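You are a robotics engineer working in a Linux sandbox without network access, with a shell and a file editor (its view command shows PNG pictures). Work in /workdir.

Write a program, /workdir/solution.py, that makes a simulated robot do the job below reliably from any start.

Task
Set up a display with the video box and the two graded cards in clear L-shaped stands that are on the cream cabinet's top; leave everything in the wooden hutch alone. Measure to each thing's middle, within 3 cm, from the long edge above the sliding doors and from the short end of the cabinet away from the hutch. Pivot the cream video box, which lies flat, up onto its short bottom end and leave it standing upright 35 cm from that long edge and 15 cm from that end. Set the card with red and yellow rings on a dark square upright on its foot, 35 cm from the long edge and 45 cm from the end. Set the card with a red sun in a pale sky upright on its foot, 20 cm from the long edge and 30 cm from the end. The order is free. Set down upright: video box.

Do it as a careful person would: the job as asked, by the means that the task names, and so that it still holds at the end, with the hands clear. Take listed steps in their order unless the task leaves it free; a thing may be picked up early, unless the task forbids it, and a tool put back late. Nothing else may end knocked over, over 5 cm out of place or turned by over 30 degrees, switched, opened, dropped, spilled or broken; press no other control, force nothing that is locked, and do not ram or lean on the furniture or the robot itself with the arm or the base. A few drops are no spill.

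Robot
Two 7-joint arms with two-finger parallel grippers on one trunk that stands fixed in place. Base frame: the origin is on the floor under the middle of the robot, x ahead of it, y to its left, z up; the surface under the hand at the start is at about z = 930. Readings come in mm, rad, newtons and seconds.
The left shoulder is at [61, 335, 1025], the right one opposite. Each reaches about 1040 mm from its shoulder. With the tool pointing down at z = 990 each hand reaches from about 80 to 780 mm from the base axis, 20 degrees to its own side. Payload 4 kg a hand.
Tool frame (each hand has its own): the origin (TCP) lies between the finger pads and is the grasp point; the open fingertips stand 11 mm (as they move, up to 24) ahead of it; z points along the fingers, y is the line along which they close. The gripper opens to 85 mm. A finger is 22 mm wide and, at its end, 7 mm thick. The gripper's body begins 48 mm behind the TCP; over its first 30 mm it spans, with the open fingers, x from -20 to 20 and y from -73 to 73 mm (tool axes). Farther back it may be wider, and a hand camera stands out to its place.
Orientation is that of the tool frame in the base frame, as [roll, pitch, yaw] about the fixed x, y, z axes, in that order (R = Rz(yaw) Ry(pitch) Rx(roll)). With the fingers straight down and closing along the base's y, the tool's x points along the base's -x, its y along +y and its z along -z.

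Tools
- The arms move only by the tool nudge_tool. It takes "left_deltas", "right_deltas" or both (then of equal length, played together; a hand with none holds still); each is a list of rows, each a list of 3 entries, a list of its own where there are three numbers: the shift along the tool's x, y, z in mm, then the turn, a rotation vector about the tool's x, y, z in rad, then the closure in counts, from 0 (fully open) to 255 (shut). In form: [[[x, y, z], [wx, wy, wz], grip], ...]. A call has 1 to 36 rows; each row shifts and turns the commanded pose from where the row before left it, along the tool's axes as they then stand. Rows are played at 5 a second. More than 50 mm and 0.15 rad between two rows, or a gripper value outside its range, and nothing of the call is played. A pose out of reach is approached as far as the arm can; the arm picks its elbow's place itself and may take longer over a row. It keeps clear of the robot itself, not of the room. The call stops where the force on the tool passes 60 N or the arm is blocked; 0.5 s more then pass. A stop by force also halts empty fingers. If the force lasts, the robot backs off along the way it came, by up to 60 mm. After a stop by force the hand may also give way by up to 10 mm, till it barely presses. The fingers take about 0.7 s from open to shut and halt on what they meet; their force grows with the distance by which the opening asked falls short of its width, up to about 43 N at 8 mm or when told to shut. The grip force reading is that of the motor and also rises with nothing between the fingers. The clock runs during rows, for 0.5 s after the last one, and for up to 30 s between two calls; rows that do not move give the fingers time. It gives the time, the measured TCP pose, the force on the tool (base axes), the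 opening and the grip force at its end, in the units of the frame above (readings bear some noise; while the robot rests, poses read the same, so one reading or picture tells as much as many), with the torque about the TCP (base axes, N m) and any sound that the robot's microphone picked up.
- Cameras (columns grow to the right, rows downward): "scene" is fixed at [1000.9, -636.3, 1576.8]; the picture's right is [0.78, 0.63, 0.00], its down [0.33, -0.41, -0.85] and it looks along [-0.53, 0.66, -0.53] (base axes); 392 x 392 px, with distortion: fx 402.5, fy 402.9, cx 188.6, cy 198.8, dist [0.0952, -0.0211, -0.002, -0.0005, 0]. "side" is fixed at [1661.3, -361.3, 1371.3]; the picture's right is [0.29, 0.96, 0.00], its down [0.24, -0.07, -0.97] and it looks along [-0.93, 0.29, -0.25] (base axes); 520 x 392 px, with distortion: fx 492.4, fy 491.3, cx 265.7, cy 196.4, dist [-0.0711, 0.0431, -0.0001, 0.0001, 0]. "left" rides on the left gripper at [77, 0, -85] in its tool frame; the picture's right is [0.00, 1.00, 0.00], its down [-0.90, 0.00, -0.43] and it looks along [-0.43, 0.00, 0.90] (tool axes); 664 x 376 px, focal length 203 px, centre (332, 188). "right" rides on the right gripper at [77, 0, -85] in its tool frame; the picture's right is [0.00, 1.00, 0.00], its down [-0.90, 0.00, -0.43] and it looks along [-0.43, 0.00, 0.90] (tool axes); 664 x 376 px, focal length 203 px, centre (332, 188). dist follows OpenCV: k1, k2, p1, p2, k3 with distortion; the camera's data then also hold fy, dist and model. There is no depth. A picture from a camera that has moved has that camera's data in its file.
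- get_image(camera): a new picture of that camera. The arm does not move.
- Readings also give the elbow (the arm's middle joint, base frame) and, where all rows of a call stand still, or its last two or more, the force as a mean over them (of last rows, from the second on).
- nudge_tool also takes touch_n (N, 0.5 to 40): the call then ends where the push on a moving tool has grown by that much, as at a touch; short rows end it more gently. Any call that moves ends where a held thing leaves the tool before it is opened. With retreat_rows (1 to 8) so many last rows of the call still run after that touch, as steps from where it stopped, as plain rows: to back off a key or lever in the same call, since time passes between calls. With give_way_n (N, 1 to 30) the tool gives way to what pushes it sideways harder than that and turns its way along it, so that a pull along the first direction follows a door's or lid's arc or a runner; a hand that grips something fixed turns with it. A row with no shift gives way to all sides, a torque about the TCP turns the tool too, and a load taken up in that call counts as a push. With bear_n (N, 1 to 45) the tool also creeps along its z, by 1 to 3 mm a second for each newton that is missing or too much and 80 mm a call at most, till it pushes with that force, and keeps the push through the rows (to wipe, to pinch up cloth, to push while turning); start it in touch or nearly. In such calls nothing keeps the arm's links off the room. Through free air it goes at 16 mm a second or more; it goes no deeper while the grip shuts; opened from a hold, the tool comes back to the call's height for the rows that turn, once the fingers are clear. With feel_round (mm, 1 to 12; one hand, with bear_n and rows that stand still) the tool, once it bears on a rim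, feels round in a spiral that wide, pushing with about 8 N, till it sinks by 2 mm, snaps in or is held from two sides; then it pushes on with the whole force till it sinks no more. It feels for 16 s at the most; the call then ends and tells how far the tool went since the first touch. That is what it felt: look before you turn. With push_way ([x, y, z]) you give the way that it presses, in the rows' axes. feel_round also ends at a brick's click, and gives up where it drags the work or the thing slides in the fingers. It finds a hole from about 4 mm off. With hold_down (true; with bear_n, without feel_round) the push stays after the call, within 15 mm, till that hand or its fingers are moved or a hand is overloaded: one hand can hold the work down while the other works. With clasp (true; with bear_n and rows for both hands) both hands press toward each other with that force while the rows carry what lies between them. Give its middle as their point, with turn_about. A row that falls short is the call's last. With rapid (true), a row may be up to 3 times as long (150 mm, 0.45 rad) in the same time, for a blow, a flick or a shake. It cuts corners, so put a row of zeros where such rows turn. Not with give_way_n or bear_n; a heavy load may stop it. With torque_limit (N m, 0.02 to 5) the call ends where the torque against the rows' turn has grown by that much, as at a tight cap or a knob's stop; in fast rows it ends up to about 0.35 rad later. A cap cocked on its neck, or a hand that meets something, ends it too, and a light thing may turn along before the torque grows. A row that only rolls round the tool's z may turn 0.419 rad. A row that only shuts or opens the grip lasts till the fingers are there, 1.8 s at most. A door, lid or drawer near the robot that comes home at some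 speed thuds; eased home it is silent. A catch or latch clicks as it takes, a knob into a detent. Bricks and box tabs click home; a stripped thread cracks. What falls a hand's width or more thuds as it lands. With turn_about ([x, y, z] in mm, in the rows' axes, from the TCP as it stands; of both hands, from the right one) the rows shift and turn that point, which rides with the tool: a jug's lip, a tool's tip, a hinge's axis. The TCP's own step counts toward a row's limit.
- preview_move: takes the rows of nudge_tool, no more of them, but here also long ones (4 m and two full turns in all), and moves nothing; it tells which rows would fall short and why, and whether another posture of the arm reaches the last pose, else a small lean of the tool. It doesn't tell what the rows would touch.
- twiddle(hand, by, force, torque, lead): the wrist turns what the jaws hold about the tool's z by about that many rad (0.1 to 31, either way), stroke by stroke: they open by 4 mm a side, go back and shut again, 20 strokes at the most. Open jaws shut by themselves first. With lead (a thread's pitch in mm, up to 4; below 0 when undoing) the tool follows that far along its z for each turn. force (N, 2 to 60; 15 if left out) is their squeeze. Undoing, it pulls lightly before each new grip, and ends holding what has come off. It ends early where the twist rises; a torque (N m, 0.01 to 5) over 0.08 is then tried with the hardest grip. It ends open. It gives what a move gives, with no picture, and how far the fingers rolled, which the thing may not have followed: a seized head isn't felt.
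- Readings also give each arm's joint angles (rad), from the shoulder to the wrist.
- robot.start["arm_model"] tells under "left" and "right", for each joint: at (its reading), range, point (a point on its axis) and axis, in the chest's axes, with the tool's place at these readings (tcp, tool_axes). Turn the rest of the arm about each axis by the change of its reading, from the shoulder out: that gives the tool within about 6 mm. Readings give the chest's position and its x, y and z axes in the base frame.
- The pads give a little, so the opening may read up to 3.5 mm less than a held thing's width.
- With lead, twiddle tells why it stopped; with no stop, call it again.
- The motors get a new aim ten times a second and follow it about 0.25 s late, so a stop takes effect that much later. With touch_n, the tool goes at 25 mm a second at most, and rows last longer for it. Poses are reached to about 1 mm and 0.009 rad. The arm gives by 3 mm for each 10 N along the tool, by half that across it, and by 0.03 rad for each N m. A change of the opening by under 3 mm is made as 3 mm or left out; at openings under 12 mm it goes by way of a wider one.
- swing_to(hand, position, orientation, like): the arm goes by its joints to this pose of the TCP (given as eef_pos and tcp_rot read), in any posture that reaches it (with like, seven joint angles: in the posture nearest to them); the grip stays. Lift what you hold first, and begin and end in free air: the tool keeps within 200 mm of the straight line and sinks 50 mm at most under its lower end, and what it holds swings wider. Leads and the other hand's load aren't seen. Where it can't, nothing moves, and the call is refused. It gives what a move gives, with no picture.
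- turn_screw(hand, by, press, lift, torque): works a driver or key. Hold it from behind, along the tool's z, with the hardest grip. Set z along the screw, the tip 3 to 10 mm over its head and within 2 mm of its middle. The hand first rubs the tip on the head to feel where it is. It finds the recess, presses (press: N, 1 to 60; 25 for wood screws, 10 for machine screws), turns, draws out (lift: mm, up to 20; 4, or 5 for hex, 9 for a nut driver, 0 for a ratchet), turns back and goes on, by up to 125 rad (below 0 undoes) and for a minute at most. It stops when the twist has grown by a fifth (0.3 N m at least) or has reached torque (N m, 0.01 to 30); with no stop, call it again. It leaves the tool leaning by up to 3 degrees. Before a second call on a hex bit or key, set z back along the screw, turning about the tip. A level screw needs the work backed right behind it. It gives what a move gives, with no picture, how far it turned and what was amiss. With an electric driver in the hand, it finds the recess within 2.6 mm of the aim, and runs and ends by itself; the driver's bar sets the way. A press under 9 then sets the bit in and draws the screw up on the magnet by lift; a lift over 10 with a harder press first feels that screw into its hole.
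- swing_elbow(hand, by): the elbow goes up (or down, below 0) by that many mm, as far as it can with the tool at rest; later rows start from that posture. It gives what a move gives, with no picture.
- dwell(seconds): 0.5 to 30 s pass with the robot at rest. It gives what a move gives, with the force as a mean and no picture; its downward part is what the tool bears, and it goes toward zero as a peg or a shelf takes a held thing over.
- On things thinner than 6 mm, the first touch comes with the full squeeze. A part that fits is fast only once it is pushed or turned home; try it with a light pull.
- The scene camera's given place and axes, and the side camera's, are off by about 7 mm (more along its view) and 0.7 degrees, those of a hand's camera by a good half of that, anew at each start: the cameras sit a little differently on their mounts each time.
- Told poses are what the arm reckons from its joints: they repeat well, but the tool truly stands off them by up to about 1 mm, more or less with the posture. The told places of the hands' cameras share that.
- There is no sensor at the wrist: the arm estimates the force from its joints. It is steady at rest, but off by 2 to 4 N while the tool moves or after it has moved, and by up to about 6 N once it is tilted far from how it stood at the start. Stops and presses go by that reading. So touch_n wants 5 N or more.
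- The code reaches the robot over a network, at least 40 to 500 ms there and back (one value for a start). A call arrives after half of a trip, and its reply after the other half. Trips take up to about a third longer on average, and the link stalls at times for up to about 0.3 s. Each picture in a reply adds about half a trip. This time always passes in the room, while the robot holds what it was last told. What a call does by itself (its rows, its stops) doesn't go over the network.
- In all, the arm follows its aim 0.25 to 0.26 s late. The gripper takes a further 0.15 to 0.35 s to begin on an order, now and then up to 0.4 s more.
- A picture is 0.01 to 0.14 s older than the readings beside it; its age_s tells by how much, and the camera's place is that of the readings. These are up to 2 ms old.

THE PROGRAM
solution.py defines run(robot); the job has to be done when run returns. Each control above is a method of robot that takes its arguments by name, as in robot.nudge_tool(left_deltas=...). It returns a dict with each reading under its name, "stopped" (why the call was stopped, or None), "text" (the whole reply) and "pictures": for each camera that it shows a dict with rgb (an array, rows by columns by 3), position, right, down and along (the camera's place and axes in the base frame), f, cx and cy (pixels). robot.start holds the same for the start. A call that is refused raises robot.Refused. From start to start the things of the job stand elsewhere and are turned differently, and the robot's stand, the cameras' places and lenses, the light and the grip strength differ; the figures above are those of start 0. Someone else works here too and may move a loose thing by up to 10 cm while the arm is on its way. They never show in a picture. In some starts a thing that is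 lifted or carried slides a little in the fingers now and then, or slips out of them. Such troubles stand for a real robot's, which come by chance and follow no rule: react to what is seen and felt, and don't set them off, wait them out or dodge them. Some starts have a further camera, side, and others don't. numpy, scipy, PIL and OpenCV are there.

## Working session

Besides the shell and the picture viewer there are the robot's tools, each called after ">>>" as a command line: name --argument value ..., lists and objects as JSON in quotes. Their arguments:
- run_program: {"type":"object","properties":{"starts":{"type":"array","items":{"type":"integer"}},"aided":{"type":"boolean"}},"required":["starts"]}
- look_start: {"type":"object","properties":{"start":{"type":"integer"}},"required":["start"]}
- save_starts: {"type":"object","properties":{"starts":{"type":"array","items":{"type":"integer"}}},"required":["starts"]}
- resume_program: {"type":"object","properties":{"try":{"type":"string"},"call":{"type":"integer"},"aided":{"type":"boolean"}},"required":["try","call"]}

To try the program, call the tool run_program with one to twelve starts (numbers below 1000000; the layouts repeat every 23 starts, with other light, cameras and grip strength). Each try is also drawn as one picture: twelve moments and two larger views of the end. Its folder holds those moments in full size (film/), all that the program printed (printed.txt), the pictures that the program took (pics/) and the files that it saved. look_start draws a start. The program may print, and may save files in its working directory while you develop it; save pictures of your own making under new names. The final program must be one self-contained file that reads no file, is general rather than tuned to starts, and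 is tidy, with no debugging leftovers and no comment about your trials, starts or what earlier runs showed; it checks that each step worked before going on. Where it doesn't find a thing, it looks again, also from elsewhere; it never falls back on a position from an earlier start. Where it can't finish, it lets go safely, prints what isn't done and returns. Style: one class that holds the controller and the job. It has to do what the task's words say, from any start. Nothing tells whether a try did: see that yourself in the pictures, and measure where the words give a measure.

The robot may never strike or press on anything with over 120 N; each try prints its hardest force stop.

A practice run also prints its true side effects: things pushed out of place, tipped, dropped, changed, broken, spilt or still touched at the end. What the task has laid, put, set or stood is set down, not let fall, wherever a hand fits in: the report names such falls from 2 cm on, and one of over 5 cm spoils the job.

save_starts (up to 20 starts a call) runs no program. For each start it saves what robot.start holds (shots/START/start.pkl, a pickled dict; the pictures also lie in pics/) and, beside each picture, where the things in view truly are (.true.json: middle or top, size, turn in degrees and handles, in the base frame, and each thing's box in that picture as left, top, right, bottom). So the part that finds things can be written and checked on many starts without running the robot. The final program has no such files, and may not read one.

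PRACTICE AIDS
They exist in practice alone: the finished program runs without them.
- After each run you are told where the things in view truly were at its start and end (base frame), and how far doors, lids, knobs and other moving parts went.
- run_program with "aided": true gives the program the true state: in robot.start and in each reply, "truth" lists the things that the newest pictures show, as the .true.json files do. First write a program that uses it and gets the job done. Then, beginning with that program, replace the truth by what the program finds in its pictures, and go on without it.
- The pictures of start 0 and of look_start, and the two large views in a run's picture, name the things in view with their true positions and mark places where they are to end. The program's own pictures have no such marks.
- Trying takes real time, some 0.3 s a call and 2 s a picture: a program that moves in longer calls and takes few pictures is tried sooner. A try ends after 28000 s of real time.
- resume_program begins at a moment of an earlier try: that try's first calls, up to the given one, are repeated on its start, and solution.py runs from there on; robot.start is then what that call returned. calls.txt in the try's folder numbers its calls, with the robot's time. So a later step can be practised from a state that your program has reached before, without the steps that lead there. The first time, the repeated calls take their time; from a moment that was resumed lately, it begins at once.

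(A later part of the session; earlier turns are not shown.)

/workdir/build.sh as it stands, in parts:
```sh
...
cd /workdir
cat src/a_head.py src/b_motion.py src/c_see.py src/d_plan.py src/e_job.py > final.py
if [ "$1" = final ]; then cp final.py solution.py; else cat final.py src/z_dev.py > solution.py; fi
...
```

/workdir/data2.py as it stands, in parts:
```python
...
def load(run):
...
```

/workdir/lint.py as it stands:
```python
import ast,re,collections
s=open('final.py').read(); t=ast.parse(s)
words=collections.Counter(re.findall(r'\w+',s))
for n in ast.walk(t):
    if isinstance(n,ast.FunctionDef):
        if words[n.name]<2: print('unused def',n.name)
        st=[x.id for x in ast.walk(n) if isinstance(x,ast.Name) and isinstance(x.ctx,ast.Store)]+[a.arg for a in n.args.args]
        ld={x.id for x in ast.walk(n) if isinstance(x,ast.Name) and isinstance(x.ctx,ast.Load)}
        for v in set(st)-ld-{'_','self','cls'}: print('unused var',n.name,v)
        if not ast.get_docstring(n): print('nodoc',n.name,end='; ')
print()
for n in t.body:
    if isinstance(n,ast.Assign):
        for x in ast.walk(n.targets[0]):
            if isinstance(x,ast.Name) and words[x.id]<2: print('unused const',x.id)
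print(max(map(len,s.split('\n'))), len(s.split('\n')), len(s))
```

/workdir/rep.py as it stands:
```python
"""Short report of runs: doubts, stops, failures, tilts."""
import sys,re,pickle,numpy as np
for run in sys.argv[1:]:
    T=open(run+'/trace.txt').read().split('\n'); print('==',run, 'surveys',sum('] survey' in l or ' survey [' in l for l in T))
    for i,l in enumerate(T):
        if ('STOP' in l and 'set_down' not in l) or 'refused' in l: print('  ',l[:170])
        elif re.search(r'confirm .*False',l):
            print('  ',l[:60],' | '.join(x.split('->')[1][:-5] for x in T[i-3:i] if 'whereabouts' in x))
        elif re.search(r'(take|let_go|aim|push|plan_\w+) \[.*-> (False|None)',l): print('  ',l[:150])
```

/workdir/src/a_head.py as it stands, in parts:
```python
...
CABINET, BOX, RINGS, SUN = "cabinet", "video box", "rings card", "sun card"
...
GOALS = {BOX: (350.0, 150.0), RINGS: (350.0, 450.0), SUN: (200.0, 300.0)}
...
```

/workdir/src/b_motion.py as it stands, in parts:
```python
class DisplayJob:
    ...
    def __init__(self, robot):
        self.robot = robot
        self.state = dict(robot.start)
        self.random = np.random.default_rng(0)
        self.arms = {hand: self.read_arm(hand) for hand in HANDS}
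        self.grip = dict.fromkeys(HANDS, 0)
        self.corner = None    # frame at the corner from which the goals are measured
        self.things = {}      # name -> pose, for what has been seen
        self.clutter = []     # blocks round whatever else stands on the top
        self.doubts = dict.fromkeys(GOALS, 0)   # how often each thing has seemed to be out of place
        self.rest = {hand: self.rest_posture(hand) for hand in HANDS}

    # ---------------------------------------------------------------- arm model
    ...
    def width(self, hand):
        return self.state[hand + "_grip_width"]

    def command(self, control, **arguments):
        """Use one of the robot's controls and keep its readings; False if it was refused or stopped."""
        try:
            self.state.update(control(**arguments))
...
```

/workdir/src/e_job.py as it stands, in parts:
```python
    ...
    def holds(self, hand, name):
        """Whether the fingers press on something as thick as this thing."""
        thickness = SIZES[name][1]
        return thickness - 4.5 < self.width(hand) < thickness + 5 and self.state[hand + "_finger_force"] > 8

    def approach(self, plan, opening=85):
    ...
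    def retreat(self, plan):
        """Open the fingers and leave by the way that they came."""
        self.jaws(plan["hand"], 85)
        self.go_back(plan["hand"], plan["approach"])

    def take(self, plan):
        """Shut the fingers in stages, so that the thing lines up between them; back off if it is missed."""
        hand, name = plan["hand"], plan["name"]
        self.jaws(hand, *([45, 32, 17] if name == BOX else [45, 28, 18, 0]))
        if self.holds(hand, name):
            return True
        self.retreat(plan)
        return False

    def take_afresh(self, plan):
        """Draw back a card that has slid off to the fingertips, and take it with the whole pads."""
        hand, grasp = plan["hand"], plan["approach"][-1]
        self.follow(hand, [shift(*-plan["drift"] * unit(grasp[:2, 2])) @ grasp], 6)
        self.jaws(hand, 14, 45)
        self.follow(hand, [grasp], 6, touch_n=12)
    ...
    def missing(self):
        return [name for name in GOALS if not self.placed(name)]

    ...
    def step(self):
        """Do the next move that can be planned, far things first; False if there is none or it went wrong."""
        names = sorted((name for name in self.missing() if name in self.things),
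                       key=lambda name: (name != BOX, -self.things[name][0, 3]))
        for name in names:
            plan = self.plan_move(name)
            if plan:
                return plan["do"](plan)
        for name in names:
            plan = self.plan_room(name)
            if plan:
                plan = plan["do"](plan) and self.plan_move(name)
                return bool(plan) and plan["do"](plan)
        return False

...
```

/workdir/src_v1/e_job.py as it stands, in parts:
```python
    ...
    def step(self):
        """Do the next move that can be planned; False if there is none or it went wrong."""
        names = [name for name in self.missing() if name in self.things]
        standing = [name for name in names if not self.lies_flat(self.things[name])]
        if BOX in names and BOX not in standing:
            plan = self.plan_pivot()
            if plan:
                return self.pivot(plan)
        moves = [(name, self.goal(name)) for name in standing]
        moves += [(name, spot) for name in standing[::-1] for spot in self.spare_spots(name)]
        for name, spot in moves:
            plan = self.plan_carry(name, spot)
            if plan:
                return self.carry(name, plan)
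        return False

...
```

```bash
cd /workdir && cat > grip.py <<'E'
import pickle,sys,numpy as np
for run in sys.argv[1:]:
    L=pickle.load(open(run+'/log.pkl','rb')); print(run)
    on=False; cnt=0
    for i,e in enumerate(L):
        if e['call']=='nudge_tool' and 'video box' in e['tag']:
            h=[k for k in e['kw'] if 'deltas' in k][0][:-7]; s=e['state']
            rows=e['kw'][h+'_deltas']
            if s[h+'_grip_width']<60:
                cnt+=1
                if cnt<14: print('  ',e['n'],e['tag'][-34:].ljust(34),'rows',len(rows),'cmd',rows[-1][2],'w',s[h+'_grip_width'],'g',s[h+'_finger_force'],'F',s[h+'_contact_force'],'T',s[h+'_torque'], 'z',s[h+'_eef_pos'][2], s.get('sound',''))
E
python grip.py runs/017_start50[3457]; python - <<'E'
import pickle
L=pickle.load(open('/workdir/runs/017_start504/log.pkl','rb'))
for e in L:
    if e['n'] in (47,48,49,50,51,52): print(e['n'], e['state']['text'][:900],'\n')
E
```

```text
runs/017_start503
   50 /pivot:video box/take:video box    rows 4 cmd 204 w 24.3 g 32.7 F [0.4, -0.7, 0.0] T [-0.05, 0.51, 0.36] z 942.4 
   51 /pivot:video box                   rows 34 cmd 204 w 24.9 g 32.7 F [0.6, -0.1, 2.2] T [-0.08, -0.64, -0.01] z 1107.3 
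   52 /pivot:video box                   rows 16 cmd 204 w 26.1 g 36.8 F [6.2, 0.9, 19.0] T [0.5, -0.96, -0.27] z 1123.8 
   53 /pivot:video box/set_down:right    rows 10 cmd 204 w 23.1 g 29.5 F [0.9, 1.2, 1.9] T [-0.09, 0.3, -0.03] z 1125.0 
   54 /pivot:video box/set_down:right    rows 11 cmd 204 w 23.1 g 28.9 F [0.5, -0.3, -1.2] T [-0.29, 0.27, 0.07] z 1124.1 
   69 /carry:video box/take:video box    rows 4 cmd 204 w 23.1 g 31.5 F [0.5, -0.4, -2.3] T [-0.21, -0.02, -0.13] z 1092.0 
   70 /carry:video box                   rows 34 cmd 204 w 23.1 g 31.9 F [0.6, 0.1, -4.2] T [-0.09, 0.1, -0.05] z 1107.3 
   71 /carry:video box/set_down:right    rows 7 cmd 204 w 23.1 g 31.4 F [0.6, -0.1, 0.7] T [-0.27, 0.1, -0.08] z 1092.5 
runs/017_start504
   47 /pivot:video box/take:video box    rows 4 cmd 204 w 22.1 g 34.1 F [1.0, 1.0, 3.1] T [0.19, 0.56, -0.19] z 941.7 
   48 /pivot:video box                   rows 34 cmd 204 w 22.8 g 28.0 F [0.4, 0.1, 5.5] T [-0.08, -0.55, -0.38] z 1107.6 
   49 /pivot:video box                   rows 13 cmd 204 w 22.8 g 28.5 F [6.1, -5.1, 29.8] T [-0.02, -0.81, -0.31] z 1124.5 
   50 /pivot:video box/set_down:right    rows 11 cmd 204 w 20.0 g 30.3 F [-0.6, 2.2, 3.6] T [0.07, -0.17, -0.09] z 1121.7 
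   51 /pivot:video box/set_down:right    rows 10 cmd 204 w 20.0 g 20.0 F [-0.3, 2.1, 2.3] T [0.09, 0.12, -0.02] z 1121.5 
   105 /carry:video box/take:video box    rows 4 cmd 204 w 20.0 g 19.5 F [-0.1, 0.1, 2.0] T [0.11, 0.2, 0.06] z 1092.3 
   145 /carry:video box/take:video box    rows 4 cmd 204 w 20.0 g 20.1 F [-0.7, -0.2, 1.3] T [0.3, 0.12, -0.02] z 1092.0 
   240 /carry:video box/take:video box    rows 4 cmd 204 w 20.0 g 20.6 F [0.1, -0.8, 1.9] T [0.21, 0.26, 0.08] z 1091.5 
   285 /carry:video box/take:video box    rows 4 cmd 204 w 20.0 g 19.6 F [0.7, 0.3, 4.0] T [0.22, 0.39, -0.01] z 1093.2 
   332 /carry:video box/take:video box    rows 4 cmd 204 w 20.0 g 20.3 F [1.3, -0.9, 1.5] T [0.32, 0.32, 0.12] z 1092.2 
   375 /carry:video box/take:video box    rows 4 cmd 204 w 20.0 g 19.4 F [0.1, 0.3, 2.0] T [0.38, 0.18, 0.09] z 1092.3 
   419 /carry:video box/take:video box    rows 4 cmd 204 w 20.0 g 20.1 F [0.6, -0.2, 1.8] T [0.17, 0.35, -0.13] z 1092.6 
   466 /carry:video box/take:video box    rows 4 cmd 204 w 20.0 g 19.9 F [-0.1, 2.4, 2.9] T [-0.17, 0.28, -0.08] z 1090.9 
runs/017_start505
   93 /pivot:video box/take:video box    rows 4 cmd 204 w 22.8 g 24.0 F [-1.6, -1.1, -4.4] T [-0.56, -0.64, 0.18] z 942.5 
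   94 /pivot:video box                   rows 34 cmd 204 w 23.2 g 24.3 F [-2.2, -1.0, -0.1] T [-0.43, -1.14, 0.09] z 1098.2 
   95 /pivot:video box                   rows 12 cmd 204 w 23.2 g 24.2 F [0.9, -0.6, 10.4] T [-0.25, -1.0, 0.1] z 1110.4 
   96 /pivot:video box/set_down:right    rows 8 cmd 204 w 23.2 g 24.2 F [0.3, -1.3, -1.9] T [-0.31, -0.44, 0.04] z 1110.1 
   97 /pivot:video box/set_down:right    rows 8 cmd 204 w 22.8 g 23.7 F [-0.8, -0.5, -2.7] T [-0.48, -0.56, 0.08] z 1110.0 
   112 /carry:video box/take:video box    rows 4 cmd 204 w 23.6 g 31.1 F [0.1, -0.4, -1.6] T [-0.21, -0.14, -0.14] z 1092.6 
   113 /carry:video box                   rows 34 cmd 204 w 23.6 g 31.7 F [-0.7, -0.2, -4.0] T [-0.3, -0.41, 0.0] z 1106.6 
   114 /carry:video box/set_down:right    rows 7 cmd 204 w 23.6 g 31.5 F [0.2, -1.5, 0.6] T [-0.1, -0.15, -0.12] z 1092.5 
runs/017_start507
   52 /pivot:video box/take:video box    rows 4 cmd 204 w 22.8 g 21.8 F [-3.1, 1.2, 2.5] T [0.39, 0.44, 0.08] z 942.2 
   53 /pivot:video box                   rows 34 cmd 204 w 23.6 g 23.9 F [-1.3, -0.3, 3.0] T [0.4, -0.33, 0.12] z 1106.7 
   54 /pivot:video box                   rows 16 cmd 204 w 23.2 g 22.0 F [0.3, 0.7, 15.6] T [0.66, -0.11, 0.05] z 1121.5 
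   55 /pivot:video box/set_down:right    rows 9 cmd 204 w 22.0 g 19.5 F [-1.3, 0.0, 0.8] T [0.12, 0.26, 0.12] z 1121.3 
   56 /pivot:video box/set_down:right    rows 9 cmd 204 w 22.0 g 19.3 F [-1.3, -0.5, 0.2] T [0.03, 0.11, 0.18] z 1120.9 
   71 /carry:video box/take:video box    rows 4 cmd 204 w 22.8 g 22.5 F [-1.2, 1.1, 1.0] T [0.14, 0.07, -0.13] z 1092.4 
   72 /carry:video box                   rows 34 cmd 204 w 22.8 g 22.0 F [-1.1, 0.3, -2.9] T [0.05, -0.05, 0.14] z 1105.4 
   73 /carry:video box/set_down:right    rows 7 cmd 204 w 22.8 g 21.9 F [-0.4, 1.1, 0.9] T [-0.06, 0.05, 0.25] z 1092.3 
47 clock: 125.4
left_eef_pos: [261.0, 259.6, 1298.5]
left_tcp_rot: [-3.142, 0.822, 2.487]
left_contact_force: [-1.2, -1.4, 1.6]
left_mean force: [-1.2, -1.37, 1.63]
left_torque: [0.38, 0.01, 0.21]
left_grip_width: 85.1
left_finger_force: 0.1
left_joint angles: [1.286, -0.81, 0.131, 1.712, 0.457, 1.473, 2.777]
left_elbow: [-20.0, 623.9, 1314.8]
right_eef_pos: [269.8, -116.7, 941.7]
right_tcp_rot: [1.574, 0.002, 0.885]
right_contact_force: [1.0, 1.0, 3.1]
right_mean force: [0.83, 0.92, 2.85]
right_torque: [0.19, 0.56, -0.19]
right_grip_width: 22.1
right_finger_force: 34.1
right_joint angles: [1.517, 1.016, -0.176, 1.957, 0.864, 1.798, -1.532]
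right_elbow: [85.0, 26.1, 1247.9]
right joints allow a turn about the tool's z of: [0.524, -4.712]
chest position: [0.0, 0.1, 1024.7]
chest axes: [[1.0, 0.0, 0.0], [0.0, 1.0, 0.0], [0.0, 0.0, 1.0]]
heard: crack 

48 clock: 132.8
left_eef_pos: [260.8, 259.8, 1298.5]
left_tcp_rot: [-3.142, 0.822, 2.487]
left_contact_force: [-0.1, -0.8, 2.5]
left_torque: [0.4, 0.29, 0.08]
left_grip_width: 85.1
left_finger_force: 0.0
left_joint angles: [1.286, -0.812, 0.131, 1.712, 0.457, 1.473, 2.777]
left_elbow: [-20.0, 623.9, 1314.8]
right_eef_pos: [396.3, -137.9, 1107.6]
right_tcp_rot: [2.578, 0.618, 1.605]
right_contact_force: [0.4, 0.1, 5.5]
right_torque: [-0.08, -0.55, -0.38]
right_grip_width: 22.8
right_finger_force: 28.0
right_joint angles: [0.782, 0.227, -0.407, 1.737, 0.845, 1.55, 0.419]
right_elbow: [130.1, -268.9, 1435.1]
right joints allow a turn about the tool's z of: [3.491, -2.967]
chest position: [0.0, 0.1, 1024.7]
chest axes: [[1.0, 0.0, 0.0], [0.0, 1.0, 0.0], [0.0, 0.0, 1.0]] 

49 clock: 136.0
left_eef_pos: [260.6, 259.7, 1298.5]
left_tcp_rot: [-3.142, 0.822, 2.487]
left_contact_force: [-0.2, -1.0, 2.3]
left_torque: [0.38, 0.24, 0.1]
left_grip_width: 85.1
left_finger_force: 0.1
left_joint angles: [1.286, -0.812, 0.131, 1.712, 0.457, 1.473, 2.777]
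left_elbow: [-20.0, 623.9, 1314.8]
right_eef_pos: [469.0, -109.2, 1124.5]
right_tcp_rot: [3.108, 0.714, 2.243]
right_contact_force: [6.1, -5.1, 29.8]
right_torque: [-0.02, -0.81, -0.31]
right_grip_width: 22.8
right_finger_force: 28.5
right_joint angles: [0.663, 0.412, -0.417, 1.367, 0.831, 1.665, 1.15]
right_elbow: [194.2, -232.8, 1411.9]
right joints allow a turn about the tool's z of: [4.538, -2.094]
chest position: [-0.3, -0.0, 1024.7]
chest axes: [[1.0, 0.0, 0.0003], [0.0, 1.0, 0.0001], [-0.0003, -0.0001, 1.0]] 

50 clock: 137.8
left_eef_pos: [260.8, 260.0, 1298.5]
left_tcp_rot: [-3.142, 0.822, 2.487]
left_contact_force: [-0.3, -0.6, 1.9]
left_torque: [0.34, 0.17, 0.03]
left_grip_width: 85.1
left_finger_force: 0.1
left_joint angles: [1.286, -0.812, 0.131, 1.712, 0.457, 1.473, 2.777]
left_elbow: [-20.0, 623.9, 1314.8]
right_eef_pos: [470.1, -109.4, 1121.7]
right_tcp_rot: [3.08, 0.726, 2.222]
right_contact_force: [-0.6, 2.2, 3.6]
right_torque: [0.07, -0.17, -0.09]
right_grip_width: 20.0
right_finger_force: 30.3
right_joint angles: [0.668, 0.405, -0.414, 1.393, 0.841, 1.644, 1.119]
right_elbow: [192.0, -233.1, 1411.9]
right joints allow a turn about the tool's z of: [4.363, -2.094]
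chest position: [-0.1, 0.2, 1024.7]
chest axes: [[1.0, 0.0, 0.0001], [0.0, 1.0, -0.0001], [-0.0001, 0.0001, 1.0]]
stopped in row 6 (right hand): the force on the tool changed by as much as was asked; the commanded pose now l 

51 clock: 139.3
left_eef_pos: [260.8, 259.9, 1298.4]
left_tcp_rot: [-3.142, 0.822, 2.487]
left_contact_force: [-0.8, -0.8, 2.0]
left_torque: [0.36, 0.13, 0.07]
left_grip_width: 85.1
left_finger_force: 0.1
left_joint angles: [1.286, -0.812, 0.131, 1.712, 0.457, 1.473, 2.777]
left_elbow: [-20.0, 623.9, 1314.8]
right_eef_pos: [469.4, -110.0, 1121.5]
right_tcp_rot: [3.077, 0.728, 2.217]
right_contact_force: [-0.3, 2.1, 2.3]
right_torque: [0.09, 0.12, -0.02]
right_grip_width: 20.0
right_finger_force: 20.0
right_joint angles: [0.67, 0.403, -0.412, 1.398, 0.843, 1.642, 1.114]
right_elbow: [191.0, -234.2, 1413.2]
right joints allow a turn about the tool's z of: [4.363, -2.094]
chest position: [0.0, 0.1, 1024.7]
chest axes: [[1.0, 0.0, 0.0], [0.0, 1.0, 0.0], [0.0, 0.0, 1.0]]
stopped in row 4 (right hand): the force on the tool changed by as much as was asked; the commanded pose now lies on the row's 

52 clock: 141.9
left_eef_pos: [260.9, 259.8, 1298.4]
left_tcp_rot: [-3.142, 0.822, 2.487]
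left_contact_force: [-0.9, -0.6, 2.0]
left_mean force: [-0.87, -0.73, 2.06]
left_torque: [0.34, 0.12, 0.06]
left_grip_width: 85.1
left_finger_force: 0.0
left_joint angles: [1.286, -0.812, 0.131, 1.712, 0.457, 1.473, 2.777]
left_elbow: [-20.0, 623.9, 1314.8]
right_eef_pos: [471.0, -110.7, 1121.4]
right_tcp_rot: [3.101, 0.722, 2.232]
right_contact_force: [0.2, 1.3, 1.4]
right_mean force: [0.17, 1.4, 1.43]
right_torque: [0.01, -0.03, -0.22]
right_grip_width: 84.4
right_finger_force: 0.0
right_joint angles: [0.665, 0.412, -0.412, 1.381, 0.836, 1.655, 1.134]
right_elbow: [194.0, -231.9, 1411.1]
right joints allow a turn about the tool's z of: [4.363, -2.094]
chest position: [0.0, 0.1, 1024.7]
chest axes: [[1.0, 0.0, 0.0], [0.0, 1.0, 0.0], [0.0, 0.0, 1.0]] 
```

```bash
cd /workdir && cat > heard.py <<'E'
import pickle,sys,numpy as np,glob,os
runs=sys.argv[1:] or sorted(glob.glob('runs/0*'))
for run in runs:
    if not os.path.exists(run+'/log.pkl'): continue
    try: L=pickle.load(open(run+'/log.pkl','rb'))
    except Exception as ex: print(run,'err'); continue
    out=[]
    for i,e in enumerate(L):
        t=e.get('state',{}).get('text','') or ''
        if 'heard' in t:
            out.append((e['n'],e['tag'][-40:],t[t.index('heard'):][:40].strip()))
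    if out: print(run,out,flush=True)
    del L
E
ls runs | wc -l; du -sh runs; time python heard.py runs/01[3457]*
```

```text
73
4.2G	runs
runs/017_start504 [(47, '/pivot:video box/take:video box', 'heard: crack')]
runs/017_start507 [(54, '/pivot:video box', 'heard: crack')]
real	0m2.314s
user	0m0.440s
sys	0m1.525s
```

```bash
cd /workdir && diff runs/015_start244/solution.py runs/017_start504/solution.py | head -150; python - <<'E'
import pickle,glob
for run in sorted(glob.glob('/workdir/runs/01[3457]*')):
    L=pickle.load(open(run+'/log.pkl','rb'))
    o=run[-12:]
    for e in L:
        if e['call']=='nudge_tool' and 'take' in e['tag']:
            h=[k for k in e['kw'] if 'deltas' in k][0][:-7]; s=e['state']
            if s[h+'_grip_width']<40: o+=f" | {e['tag'][1:2]}{e['tag'].split(':')[-1][:1]} {h[0]} w{s[h+'_grip_width']} g{s[h+'_finger_force']}"
    print(o[:200])
E
```

```text
159a160,161
> 
> 
315a318
>         # The hand's balls: x, y and z in the tool frame, radius with a margin, and worth.
493d495
< 
013_start118 | pv r w25.2 g33.8 | cv r w25.2 g34.2 | cs l w6.0 g33.4 | cr l w6.0 g33.5
013_start121 | pv r w25.2 g22.4 | cv r w27.2 g22.1 | cs l w6.0 g21.6 | cs l w6.0 g21.9 | cs l w6.0 g22.0 | cr r w6.0 g21.7
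013_start134 | pv r w25.2 g32.1 | cv r w24.9 g33.2 | cs l w5.9 g32.8 | cr l w5.9 g32.5
013_start135 | pv r w25.3 g42.3 | cv l w24.4 g43.7 | cs r w5.9 g43.3 | cr l w5.9 g43.0 | cv r w25.3 g36.2
013_start136 | pv r w23.7 g28.2 | cv l w25.9 g26.8 | cr l w6.1 g31.2 | cs l w6.1 g31.6
013_start137 | pv l w25.7 g17.3 | cv r w28.1 g21.3 | cs r w5.9 g20.8 | cr l w5.9 g21.0
014_start230 | pv r w23.9 g37.7 | cv r w24.8 g43.0 | cs l w5.9 g42.1 | cr l w5.9 g42.5
014_start231 | pv r w23.9 g29.3 | cv r w24.8 g30.4 | cs r w6.0 g33.2 | cr l w6.0 g33.7
014_start232 | pv r w24.8 g29.9 | cv r w24.0 g32.0 | cs l w6.0 g31.7 | cv r w24.0 g32.2
014_start234 | pv l w24.8 g33.9 | cv r w24.5 g34.4 | cs l w5.9 g35.7 | cr l w5.9 g35.5
014_start235 | pv r w23.6 g25.0 | cv r w23.6 g27.4 | cs r w5.9 g27.8
014_start237 | pv r w30.0 g40.1 | cv r w26.0 g35.5 | cs l w6.0 g40.2 | cr r w6.0 g40.7
014_start238 | pv r w25.2 g20.3 | cv r w28.0 g19.8 | cs r w6.0 g19.9 | cr l w6.0 g19.8
014_start239 | pv r w24.8 g22.8 | cv r w27.1 g23.2 | cs l w5.9 g22.9 | cr l w5.9 g22.7
014_start240 | pv r w23.7 g31.8 | cv r w24.4 g35.9 | cs l w6.0 g36.5 | cr l w6.0 g36.5
014_start241 | pv r w28.1 g25.2 | cv r w25.5 g21.6 | cs r w5.9 g25.1 | cr l w5.9 g24.9
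014_start242 | pv r w25.5 g18.1 | cv r w27.5 g21.3 | cs l w6.0 g20.5 | cr l w6.0 g21.0
014_start243 | pv r w23.6 g36.1 | cv r w24.8 g39.8 | cs r w6.0 g41.3 | cr l w6.0 g42.1
015_start232 | pv r w24.8 g29.9 | cv r w24.0 g31.9 | cs r w6.0 g31.7 | cr r w6.0 g31.1
015_start235 | pv r w23.6 g24.7 | cv r w23.9 g28.3 | cs l w5.9 g27.8 | cr r w5.9 g27.4
015_start244 | pv r w24.8 g31.8 | cv r w25.9 g39.8 | cs r w5.9 g41.8 | cr l w5.9 g42.7
015_start245 | pv l w24.0 g35.7 | cv l w23.1 g38.5 | cs l w6.0 g40.6 | cr l w6.0 g40.1
015_start246 | pv r w24.8 g40.4 | cv r w26.7 g40.4 | cr l w5.9 g41.5 | cs l w5.9 g41.7
015_start247 | pv r w25.2 g33.3 | cv l w25.5 g28.0 | cs r w6.0 g33.0 | cr l w6.0 g33.6
015_start248 | pv r w25.1 g24.8 | cv r w27.7 g22.4 | cs l w6.1 g23.5 | cr l w6.1 g23.6
015_start259 | pv r w23.6 g33.5 | cv r w24.5 g38.1 | cs l w6.0 g37.5 | cs l w6.0 g37.5 | cs l w6.0 g37.2 | cr r w6.0 g37.3
017_start503 | pv r w24.3 g32.7 | cv r w23.1 g31.5 | cs l w6.0 g35.9 | cr l w6.0 g35.6
017_start504 | pv r w22.1 g34.1 | cv l w20.0 g19.5 | cv l w20.0 g20.1 | cv l w20.0 g20.6 | cv l w20.0 g19.6 | cv l w20.0 g20.3 | cv l w20.0 g19.4 | cv l w20.0 g20.1 | cv l w20.0 g19.9 | cv l w20.0 g20
017_start505 | pv r w22.8 g24.0 | cv r w23.6 g31.1 | cs l w6.0 g41.5 | cr l w6.0 g41.2
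017_start507 | pv r w22.8 g21.8 | cv r w22.8 g22.5 | cs r w6.0 g36.7 | cr l w6.0 g36.3
```

```bash
cd /workdir && cat > solution.py <<'E'
import numpy as np
def run(robot):
    def jaws(*openings):
        counts = [int(np.clip(round((85.5 - o) / 0.336), 0, 255)) for o in openings]
        r = robot.nudge_tool(right_deltas=[[[0,0,0],[0,0,0],c] for c in counts + counts[-1:]])
        t = r["text"]
        print(openings, "t", r["clock"], "w", r["right_grip_width"], "g", r["right_finger_force"], "F", r["right_contact_force"], "T", r["right_torque"], "p", r["right_eef_pos"], t[t.index("heard"):][:30] if "heard" in t else "")
        return r
    r = jaws(45, 32)
    print(list(r.keys()))
    for o in (28.5, 25, 21.5, 18, 14.5):
        jaws(o)
E
```

```text
(no output)
```

>>> resume_program --try "runs/017_start504" --call 46

```text
start 504: the program ran to its end; ended at 131 s after 6 calls; force stops 0; side effects: vhs case broken; vhs case is still touched; picture: runs/018_start504/film.png
truly, at the start (base frame, mm): video box middle [360.0, -120.0, 943.0], turned -90.0 degrees; cream cabinet top top [575.0, -20.0, 930.0], turned -90.0 degrees; graded trading card middle [521.0, 91.0, 999.0], turned 33.0 degrees; graded trading card middle [721.0, 9.0, 999.0], turned -63.0 degrees; paperback book middle [438.0, 473.0, 1064.0], turned 0.0 degrees; paperback book middle [443.0, 496.0, 1064.0], turned 0.0 degrees; paperback book middle [442.0, 519.0, 1064.0], turned 0.0 degrees; paperback book middle [436.0, 543.0, 1064.0], turned 0.0 degrees; compact disc case middle [460.0, 550.0, 1280.0], turned -91.0 degrees; compact disc case middle [460.0, 550.0, 1291.0], turned -87.0 degrees; compact disc case middle [460.0, 550.0, 1301.0], turned -92.0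 degrees
truly, at the end (base frame, mm): video box middle [360.0, -120.0, 942.0], turned -90.0 degrees; cream cabinet top top [575.0, -20.0, 930.0], turned -90.0 degrees; graded trading card middle [521.0, 91.0, 999.0], turned 33.0 degrees; graded trading card middle [721.0, 9.0, 999.0], turned -63.0 degrees; compact disc case middle [460.0, 550.0, 1301.0], turned -92.0 degrees; compact disc case middle [460.0, 550.0, 1291.0], turned -87.0 degrees; compact disc case middle [460.0, 550.0, 1311.0], turned -93.0 degrees; compact disc case middle [460.0, 550.0, 1280.0], turned -91.0 degrees; paperback book middle [438.0, 473.0, 1064.0], turned 0.0 degrees; paperback book middle [443.0, 496.0, 1064.0], turned 0.0 degrees; paperback book middle [442.0, 519.0, 1064.0], turned 0.0 degrees; paperback book middle [436.0, 543.0, 1064.0], turned 0.0 degrees; paperback book middle [439.0, 568.0, 1064.0], turned 0.0 degrees; paperback book middle [437.0, 591.0, 1064.0], turned 0.0 degrees
(45, 32) t 123.2 w 32.4 g 0.0 F [1.1, 1.4, 2.9] T [0.04, 0.28, -0.29] p [269.2, -116.0, 943.0] 
['stopped', 'text', 'clock', 'left_eef_pos', 'left_tcp_rot', 'left_contact_force', 'left_mean force', 'left_torque', 'left_grip_width', 'left_finger_force', 'left_joint angles', 'left_elbow', 'right_eef_pos', 'right_tcp_rot', 'right_contact_force', 'right_mean force', 'right_torque', 'right_grip_width', 'right_finger_force', 'right_joint angles', 'right_elbow', "right joints allow a turn about the tool's z of", 'chest position', 'chest axes', 'pictures']
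(28.5,) t 124.7 w 28.3 g 0.1 F [1.1, 1.5, 2.8] T [0.04, 0.26, -0.29] p [269.2, -116.0, 943.0] 
(25,) t 125.8 w 26.0 g 1.9 F [1.1, 1.7, 4.0] T [-0.04, 0.28, -0.34] p [269.2, -116.0, 943.2] 
(21.5,) t 127.6 w 25.3 g 22.1 F [0.9, 1.5, 2.8] T [0.01, 0.31, -0.41] p [269.1, -116.0, 942.9] 
(18,) t 129.5 w 22.1 g 25.7 F [1.4, 2.2, 2.7] T [0.23, 0.43, -0.41] p [269.3, -116.1, 942.8] heard: crack
(14.5,) t 130.5 w 20.7 g 37.5 F [1.4, 2.3, 2.6] T [0.12, 0.49, -0.4] p [269.5, -116.2, 942.0]
```

```bash
cd /workdir && cat > solution.py <<'E'
import numpy as np
def run(robot):
    def jaws(*openings):
        counts = [int(np.clip(round((85.5 - o) / 0.336), 0, 255)) for o in openings]
        r = robot.nudge_tool(right_deltas=[[[0,0,0],[0,0,0],c] for c in counts + counts[-1:]])
        t = r["text"]
        print(openings, "w", r["right_grip_width"], "g", r["right_finger_force"], "Fz", r["right_contact_force"][2], t[t.index("heard"):][:30] if "heard" in t else "")
        return r
    r = jaws(45, 32)
    for o in (24.5, 24, 23.3, 22.6, 22, 21, 20, 19, 18):
        jaws(31, o)
E
grep -h "take \['right', 'video" runs/014_start238/trace.txt runs/013_start135/trace.txt runs/017_start507/trace.txt runs/014_start242/trace.txt | cut -c1-120
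```

```text
[363s #138]   take ['right', 'video box'] -> True p=[320.4, -72.8, 942.9] F=[-0.8, -0.3, 0.5] w=25.2 g=20.3 (11s)
[399s #157]   take ['right', 'video box'] -> True p=[493.6, -44.3, 1091.5] F=[1.4, 0.4, 1.0] w=28.0 g=19.8 (13s)
[131s #50]   take ['right', 'video box'] -> True p=[275.9, -117.5, 942.8] F=[-0.4, -4.6, -1.0] w=25.3 g=42.3 (12s)
[398s #168]   take ['right', 'video box'] -> True p=[645.0, -141.0, 1092.9] F=[0.2, -1.2, 1.3] w=25.3 g=36.2 (9s)
[127s #52]   take ['right', 'video box'] -> True p=[313.0, -122.8, 942.2] F=[-3.1, 1.2, 2.5] w=22.8 g=21.8 (9s)
[164s #71]   take ['right', 'video box'] -> True p=[497.4, -97.2, 1092.4] F=[-1.2, 1.1, 1.0] w=22.8 g=22.5 (9s)
[248s #87]   take ['right', 'video box'] -> True p=[272.8, -117.5, 942.9] F=[0.7, -2.1, 2.3] w=25.5 g=18.1 (13s)
[288s #107]   take ['right', 'video box'] -> True p=[455.5, -95.6, 1092.6] F=[0.2, -0.3, 0.9] w=27.5 g=21.3 (11s)
```

>>> resume_program --try "runs/017_start504" --call 46

```text
start 504: the program ran to its end; ended at 142 s after 10 calls; force stops 0; side effects: vhs case is still touched; picture: runs/019_start504/film.png
truly, at the start (base frame, mm): video box middle [360.0, -120.0, 943.0], turned -90.0 degrees; cream cabinet top top [575.0, -20.0, 930.0], turned -90.0 degrees; graded trading card middle [521.0, 91.0, 999.0], turned 33.0 degrees; graded trading card middle [721.0, 9.0, 999.0], turned -63.0 degrees; paperback book middle [438.0, 473.0, 1064.0], turned 0.0 degrees; paperback book middle [443.0, 496.0, 1064.0], turned 0.0 degrees; paperback book middle [442.0, 519.0, 1064.0], turned 0.0 degrees; paperback book middle [436.0, 543.0, 1064.0], turned 0.0 degrees; compact disc case middle [460.0, 550.0, 1280.0], turned -91.0 degrees; compact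 disc case middle [460.0, 550.0, 1291.0], turned -87.0 degrees; compact disc case middle [460.0, 550.0, 1301.0], turned -92.0 degrees
truly, at the end (base frame, mm): video box middle [360.0, -120.0, 942.0], turned -90.0 degrees; cream cabinet top top [575.0, -20.0, 930.0], turned -90.0 degrees; graded trading card middle [521.0, 91.0, 999.0], turned 33.0 degrees; graded trading card middle [721.0, 9.0, 999.0], turned -63.0 degrees; compact disc case middle [460.0, 550.0, 1301.0], turned -92.0 degrees; compact disc case middle [460.0, 550.0, 1291.0], turned -87.0 degrees; compact disc case middle [460.0, 550.0, 1311.0], turned -93.0 degrees; compact disc case middle [460.0, 550.0, 1280.0], turned -91.0 degrees; paperback book middle [438.0, 473.0, 1064.0], turned 0.0 degrees; paperback book middle [443.0, 496.0, 1064.0], turned 0.0 degrees; paperback book middle [442.0, 519.0, 1064.0], turned 0.0 degrees; paperback book middle [436.0, 543.0, 1064.0], turned 0.0 degrees; paperback book middle [439.0, 568.0, 1064.0], turned 0.0 degrees; paperback book middle [437.0, 591.0, 1064.0], turned 0.0 degrees
(45, 32) w 32.4 g 0.1 Fz 2.9 
(31, 24.5) w 25.5 g 5.8 Fz 3.9 
(31, 24) w 25.5 g 7.4 Fz 2.9 
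(31, 23.3) w 25.5 g 11.6 Fz 2.6 
(31, 22.6) w 25.5 g 16.4 Fz 2.4 
(31, 22) w 25.5 g 19.5 Fz 2.5 
(31, 21) w 24.4 g 20.8 Fz 2.7 
(31, 20) w 23.9 g 26.2 Fz 2.8 
(31, 19) w 23.2 g 26.3 Fz 3.1 
(31, 18) w 22.8 g 25.2 Fz 2.7
```

>>> resume_program --try "runs/017_start507" --call 51

```text
start 507: the program ran to its end; ended at 142 s after 10 calls; force stops 0; side effects: vhs case is still touched; picture: runs/020_start507/film.png
truly, at the start (base frame, mm): video box middle [410.0, -120.0, 943.0], turned -90.0 degrees; cream cabinet top top [625.0, -20.0, 930.0], turned -90.0 degrees; graded trading card middle [405.0, 167.0, 999.0], turned 5.0 degrees; graded trading card middle [712.0, 26.0, 999.0], turned -124.0 degrees; paperback book middle [488.0, 473.0, 1064.0], turned 0.0 degrees; paperback book middle [493.0, 496.0, 1064.0], turned 0.0 degrees; paperback book middle [492.0, 519.0, 1064.0], turned 0.0 degrees; paperback book middle [486.0, 543.0, 1064.0], turned 0.0 degrees; paperback book middle [489.0, 568.0, 1064.0], turned 0.0 degrees; compact disc case middle [510.0, 550.0, 1280.0], turned -91.0 degrees; compact disc case middle [510.0, 550.0, 1291.0], turned -87.0 degrees; compact disc case middle [510.0, 550.0, 1301.0], turned -92.0 degrees; compact disc case middle [510.0, 550.0, 1311.0], turned -93.0 degrees; paperback book middle [487.0, 591.0, 1064.0], turned 0.0 degrees; paperback book middle [490.0, 616.0, 1064.0], turned 0.0 degrees; paperback book middle [492.0, 639.0, 1064.0], turned 0.0 degrees
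truly, at the end (base frame, mm): video box middle [411.0, -120.0, 942.0], turned -90.0 degrees; cream cabinet top top [625.0, -20.0, 930.0], turned -90.0 degrees; graded trading card middle [405.0, 167.0, 999.0], turned 5.0 degrees; graded trading card middle [712.0, 26.0, 999.0], turned -124.0 degrees; compact disc case middle [510.0, 550.0, 1301.0], turned -92.0 degrees; compact disc case middle [510.0, 550.0, 1291.0], turned -87.0 degrees; compact disc case middle [510.0, 550.0, 1311.0], turned -93.0 degrees; compact disc case middle [510.0, 550.0, 1280.0], turned -91.0 degrees; paperback book middle [488.0, 473.0, 1064.0], turned 0.0 degrees; paperback book middle [493.0, 496.0, 1064.0], turned 0.0 degrees; paperback book middle [492.0, 519.0, 1064.0], turned 0.0 degrees; paperback book middle [486.0, 543.0, 1064.0], turned 0.0 degrees
(45, 32) w 32.0 g 0.1 Fz 1.7 
(31, 24.5) w 25.6 g 5.3 Fz 4.2 
(31, 24) w 25.6 g 7.1 Fz 3.8 
(31, 23.3) w 25.6 g 7.1 Fz 4.4 
(31, 22.6) w 25.6 g 10.4 Fz 3.6 
(31, 22) w 25.6 g 14.5 Fz 3.6 
(31, 21) w 25.2 g 18.0 Fz 3.8 
(31, 20) w 24.8 g 19.9 Fz 4.0 
(31, 19) w 24.4 g 21.9 Fz 1.6 
(31, 18) w 24.0 g 22.4 Fz 1.1
```

```bash
cd /workdir && cat > mkrep.py <<'E'
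import pickle,sys,numpy as np
run,n,opens=sys.argv[1],int(sys.argv[2]),eval(sys.argv[3])
L=pickle.load(open(run+'/log.pkl','rb'))
rows=[]
for e in L:
    if e['n']>n and e['tag']=='/pivot:video box' and e['call']=='nudge_tool' and e['n']<n+4:
        h=[k for k in e['kw'] if 'deltas' in k][0][:-7]
        rows+=[[np.round(r[0],3).tolist(),np.round(r[1],5).tolist()] for r in e['kw'][h+'_deltas']]
open('solution.py','w').write(f'''import numpy as np
ROWS={rows}
H="{h}"
def run(robot):
    def show(tag, r):
        t = r["text"]
        print(tag, "w", r[H+"_grip_width"], "g", r[H+"_finger_force"], "F", r[H+"_contact_force"], "T", r[H+"_torque"], "z", r[H+"_eef_pos"][2], t[t.index("heard"):][:30] if "heard" in t else "")
    for group in {opens}:
        counts = [int(np.clip(round((85.5 - o) / 0.336), 0, 255)) for o in group]
        show(group, robot.nudge_tool(**{{H+"_deltas":[[[0,0,0],[0,0,0],c] for c in counts + counts[-1:]]}}))
    for i in range(0, len(ROWS), 5):
        show(i, robot.nudge_tool(**{{H+"_deltas":[r+[counts[-1]] for r in ROWS[i:i+5]]}}))
''')
E
python mkrep.py runs/017_start504 46 "[(45,32,22)]"
```

```text
(no output)
```

>>> resume_program --try "runs/017_start504" --call 46

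```text
start 504: the program ran to its end; ended at 139 s after 11 calls; force stops 0; side effects: vhs case is still touched; picture: runs/021_start504/film.png
truly, at the start (base frame, mm): video box middle [360.0, -120.0, 943.0], turned -90.0 degrees; cream cabinet top top [575.0, -20.0, 930.0], turned -90.0 degrees; graded trading card middle [521.0, 91.0, 999.0], turned 33.0 degrees; graded trading card middle [721.0, 9.0, 999.0], turned -63.0 degrees; paperback book middle [438.0, 473.0, 1064.0], turned 0.0 degrees; paperback book middle [443.0, 496.0, 1064.0], turned 0.0 degrees; paperback book middle [442.0, 519.0, 1064.0], turned 0.0 degrees; paperback book middle [436.0, 543.0, 1064.0], turned 0.0 degrees; compact disc case middle [460.0, 550.0, 1280.0], turned -91.0 degrees; compact disc case middle [460.0, 550.0, 1291.0], turned -87.0 degrees; compact disc case middle [460.0, 550.0, 1301.0], turned -92.0 degrees
truly, at the end (base frame, mm): video box middle [471.0, -108.0, 1025.0], turned -50.0 degrees; cream cabinet top top [575.0, -20.0, 930.0], turned -90.0 degrees; graded trading card middle [521.0, 91.0, 999.0], turned 33.0 degrees; graded trading card middle [721.0, 9.0, 999.0], turned -63.0 degrees; compact disc case middle [460.0, 550.0, 1301.0], turned -92.0 degrees; compact disc case middle [460.0, 550.0, 1291.0], turned -87.0 degrees; compact disc case middle [460.0, 550.0, 1311.0], turned -93.0 degrees; compact disc case middle [460.0, 550.0, 1280.0], turned -91.0 degrees; paperback book middle [438.0, 473.0, 1064.0], turned 0.0 degrees; paperback book middle [443.0, 496.0, 1064.0], turned 0.0 degrees; paperback book middle [442.0, 519.0, 1064.0], turned 0.0 degrees; paperback book middle [436.0, 543.0, 1064.0], turned 0.0 degrees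; paperback book middle [439.0, 568.0, 1064.0], turned 0.0 degrees; paperback book middle [437.0, 591.0, 1064.0], turned 0.0 degrees
(45, 32, 22) w 25.3 g 20.1 F [1.3, 1.9, 2.8] T [-0.03, 0.23, -0.37] z 942.9 
0 w 25.5 g 19.7 F [1.4, 1.4, 0.9] T [0.13, 0.69, -0.43] z 968.9 
5 w 25.5 g 19.2 F [-0.2, 0.7, -0.9] T [-0.02, 0.34, -0.39] z 999.4 
10 w 25.5 g 20.1 F [0.4, 1.4, -1.2] T [-0.13, 0.11, -0.32] z 1028.3 
15 w 25.5 g 19.7 F [0.7, 1.7, -1.0] T [-0.23, 0.21, -0.3] z 1053.6 
20 w 25.5 g 19.9 F [0.4, 0.7, -0.9] T [-0.08, -0.02, -0.11] z 1076.2 
25 w 25.5 g 20.4 F [-0.7, 0.7, 1.7] T [-0.13, -0.23, -0.27] z 1093.7 
30 w 25.5 g 19.7 F [-0.5, -0.3, 7.5] T [-0.1, -0.33, -0.19] z 1106.6 
35 w 26.0 g 20.9 F [-0.7, -0.2, 15.4] T [-0.13, -0.73, -0.57] z 1113.8 
40 w 26.0 g 20.4 F [2.7, -1.0, 16.8] T [-0.11, -0.79, -0.4] z 1116.8 
45 w 25.3 g 18.9 F [2.1, 2.4, 16.6] T [-0.23, -0.65, -0.25] z 1116.3
```

```bash
cd /workdir && python mkrep.py runs/017_start507 51 "[(45,32,22),(19,)]"
```

```text
(no output)
```

>>> resume_program --try "runs/017_start507" --call 51

```text
start 507: the program ran to its end; ended at 142 s after 12 calls; force stops 0; side effects: vhs case is still touched; picture: runs/022_start507/film.png
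truly, at the start (base frame, mm): video box middle [410.0, -120.0, 943.0], turned -90.0 degrees; cream cabinet top top [625.0, -20.0, 930.0], turned -90.0 degrees; graded trading card middle [405.0, 167.0, 999.0], turned 5.0 degrees; graded trading card middle [712.0, 26.0, 999.0], turned -124.0 degrees; paperback book middle [488.0, 473.0, 1064.0], turned 0.0 degrees; paperback book middle [493.0, 496.0, 1064.0], turned 0.0 degrees; paperback book middle [492.0, 519.0, 1064.0], turned 0.0 degrees; paperback book middle [486.0, 543.0, 1064.0], turned 0.0 degrees; paperback book middle [489.0, 568.0, 1064.0], turned 0.0 degrees; compact disc case middle [510.0, 550.0, 1280.0], turned -91.0 degrees; compact disc case middle [510.0, 550.0, 1291.0], turned -87.0 degrees; compact disc case middle [510.0, 550.0, 1301.0], turned -92.0 degrees; compact disc case middle [510.0, 550.0, 1311.0], turned -93.0 degrees; paperback book middle [487.0, 591.0, 1064.0], turned 0.0 degrees; paperback book middle [490.0, 616.0, 1064.0], turned 0.0 degrees; paperback book middle [492.0, 639.0, 1064.0], turned 0.0 degrees
truly, at the end (base frame, mm): video box middle [509.0, -103.0, 1026.0], turned -30.0 degrees; cream cabinet top top [625.0, -20.0, 930.0], turned -90.0 degrees; graded trading card middle [405.0, 167.0, 999.0], turned 5.0 degrees; graded trading card middle [712.0, 26.0, 999.0], turned -124.0 degrees; compact disc case middle [510.0, 550.0, 1301.0], turned -92.0 degrees; compact disc case middle [510.0, 550.0, 1291.0], turned -87.0 degrees; compact disc case middle [510.0, 550.0, 1311.0], turned -93.0 degrees; compact disc case middle [510.0, 550.0, 1280.0], turned -91.0 degrees; paperback book middle [488.0, 473.0, 1064.0], turned 0.0 degrees; paperback book middle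 [493.0, 496.0, 1064.0], turned 0.0 degrees; paperback book middle [492.0, 519.0, 1064.0], turned 0.0 degrees; paperback book middle [486.0, 543.0, 1064.0], turned 0.0 degrees
(45, 32, 22) w 25.6 g 14.6 F [-2.4, 0.9, 4.2] T [0.09, 0.32, 0.01] z 943.1 
(19,) w 24.4 g 21.1 F [-2.4, 0.8, 1.7] T [0.07, 0.18, -0.03] z 942.6 
0 w 24.4 g 20.9 F [-2.2, -0.1, -0.1] T [0.22, 0.46, 0.13] z 968.5 
5 w 24.4 g 21.0 F [-2.4, -0.5, -1.2] T [0.06, 0.36, 0.39] z 999.5 
10 w 24.4 g 20.9 F [-1.7, 0.5, -1.8] T [0.13, -0.09, 0.26] z 1028.6 
15 w 24.4 g 21.1 F [-1.2, -0.5, -1.7] T [0.07, 0.03, 0.26] z 1054.4 
20 w 24.8 g 21.5 F [0.9, -0.7, 0.9] T [0.3, 0.03, 0.01] z 1077.1 
25 w 24.8 g 22.6 F [-2.4, -2.1, 2.3] T [0.67, -0.33, 0.17] z 1095.2 
30 w 25.2 g 22.6 F [-1.2, -0.5, 5.8] T [0.57, -0.3, -0.06] z 1108.7 
35 w 25.6 g 24.1 F [-0.6, -2.5, 10.7] T [0.54, -0.57, -0.18] z 1115.0 
40 w 26.0 g 25.7 F [2.9, -1.0, 10.1] T [0.65, -0.61, 0.0] z 1119.4 
45 w 25.2 g 23.3 F [-0.2, 0.7, 15.4] T [0.53, -0.31, 0.02] z 1121.4
```

```bash
cd /workdir && python - <<'E'
import re
p='src/e_job.py'; s=open(p).read()
s=s.replace('''self.state[hand + "_finger_force"] > 8
''','''self.squeeze(hand) > 5
''')
s=s.replace('''        """Shut the fingers in stages, so that the thing lines up between them; back off if it is missed."""
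        hand, name = plan["hand"], plan["name"]
        self.jaws(hand, *([45, 32, 17] if name == BOX else [45, 28, 18, 0]))
        if self.holds(hand, name):
            return True
        self.retreat(plan)
''','''        """Shut the fingers in stages, so that the thing lines up between them; back off if it is missed.

        The box is a light carton: it is held gently, and only a weak grip is closed farther.
        """
        hand, name = plan["hand"], plan["name"]
        self.jaws(hand, *([45, 32, 22] if name == BOX else [45, 28, 18, 0]))
        if name == BOX and self.squeeze(hand) < 13:
            self.jaws(hand, 18.8)
        if self.holds(hand, name):
            return True
        self.misses[name] += 1
        self.retreat(plan)
''')
s=s.replace('''        """Do the next move that can be planned, far things first; False if there is none or it went wrong."""
        names = sorted((name for name in self.missing() if name in self.things),
                       key=lambda name: (name != BOX, -self.things[name][0, 3]))
''','''        """Do the next move that can be planned; False if there is none or it went wrong.

        The box comes first, then the farther card; what the fingers keep missing waits till last.
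        """
        names = sorted((name for name in self.missing() if name in self.things),
                       key=lambda name: (self.misses[name] > 2, name != BOX, -self.things[name][0, 3]))
''')
open(p,'w').write(s)
p='src/b_motion.py'; s=open(p).read()
s=s.replace('''        return self.state[hand + "_grip_width"]
''','''        return self.state[hand + "_grip_width"]

    def squeeze(self, hand):
        return self.state[hand + "_finger_force"]
''')
open(p,'w').write(s)
p='src/a_head.py'; s=open(p).read()
s=s.replace('''seemed to be out of place
''','''seemed to be out of place
        self.misses = dict.fromkeys(GOALS, 0)   # how often the fingers have failed to take it
''')
open(p,'w').write(s)
E
./build.sh && python lint.py; python rep.py runs/017_start50[357] | cut -c1-220
```

```text
1198 solution.py
nodoc unit; nodoc wrap; nodoc heading; nodoc run; unused def __init__
nodoc __init__; nodoc tool; nodoc joints; nodoc width; nodoc squeeze; nodoc look; nodoc lies_flat; nodoc middle; nodoc easiest; nodoc goal; nodoc missing; nodoc free; nodoc blur; 
120 1101 59041
== runs/017_start503 surveys 3
   [214s #84]   confirm ['sun card'] -> False (5s)  0.27 / 0.26 at [ 638. -114.] |  0.22 / 0.20 at [486. 143.] |  0.07 / 0.34 at [761.  21.]
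== runs/017_start505 surveys 3
   [138s #45]   confirm ['video box'] -> False (5s)  0.23 / 0.36 at [318. -72.] |  0.43 / 0.29 at [401.  55.] |  0.19 / 0.17 at [567. -55.]
== runs/017_start507 surveys 3
   [200s #90]   confirm ['sun card'] -> False (4s)  0.14 / 0.28 at [678. -96.] |  0.27 / 0.18 at [438. 151.] |  0.36 / 0.28 at [732.  22.]
```

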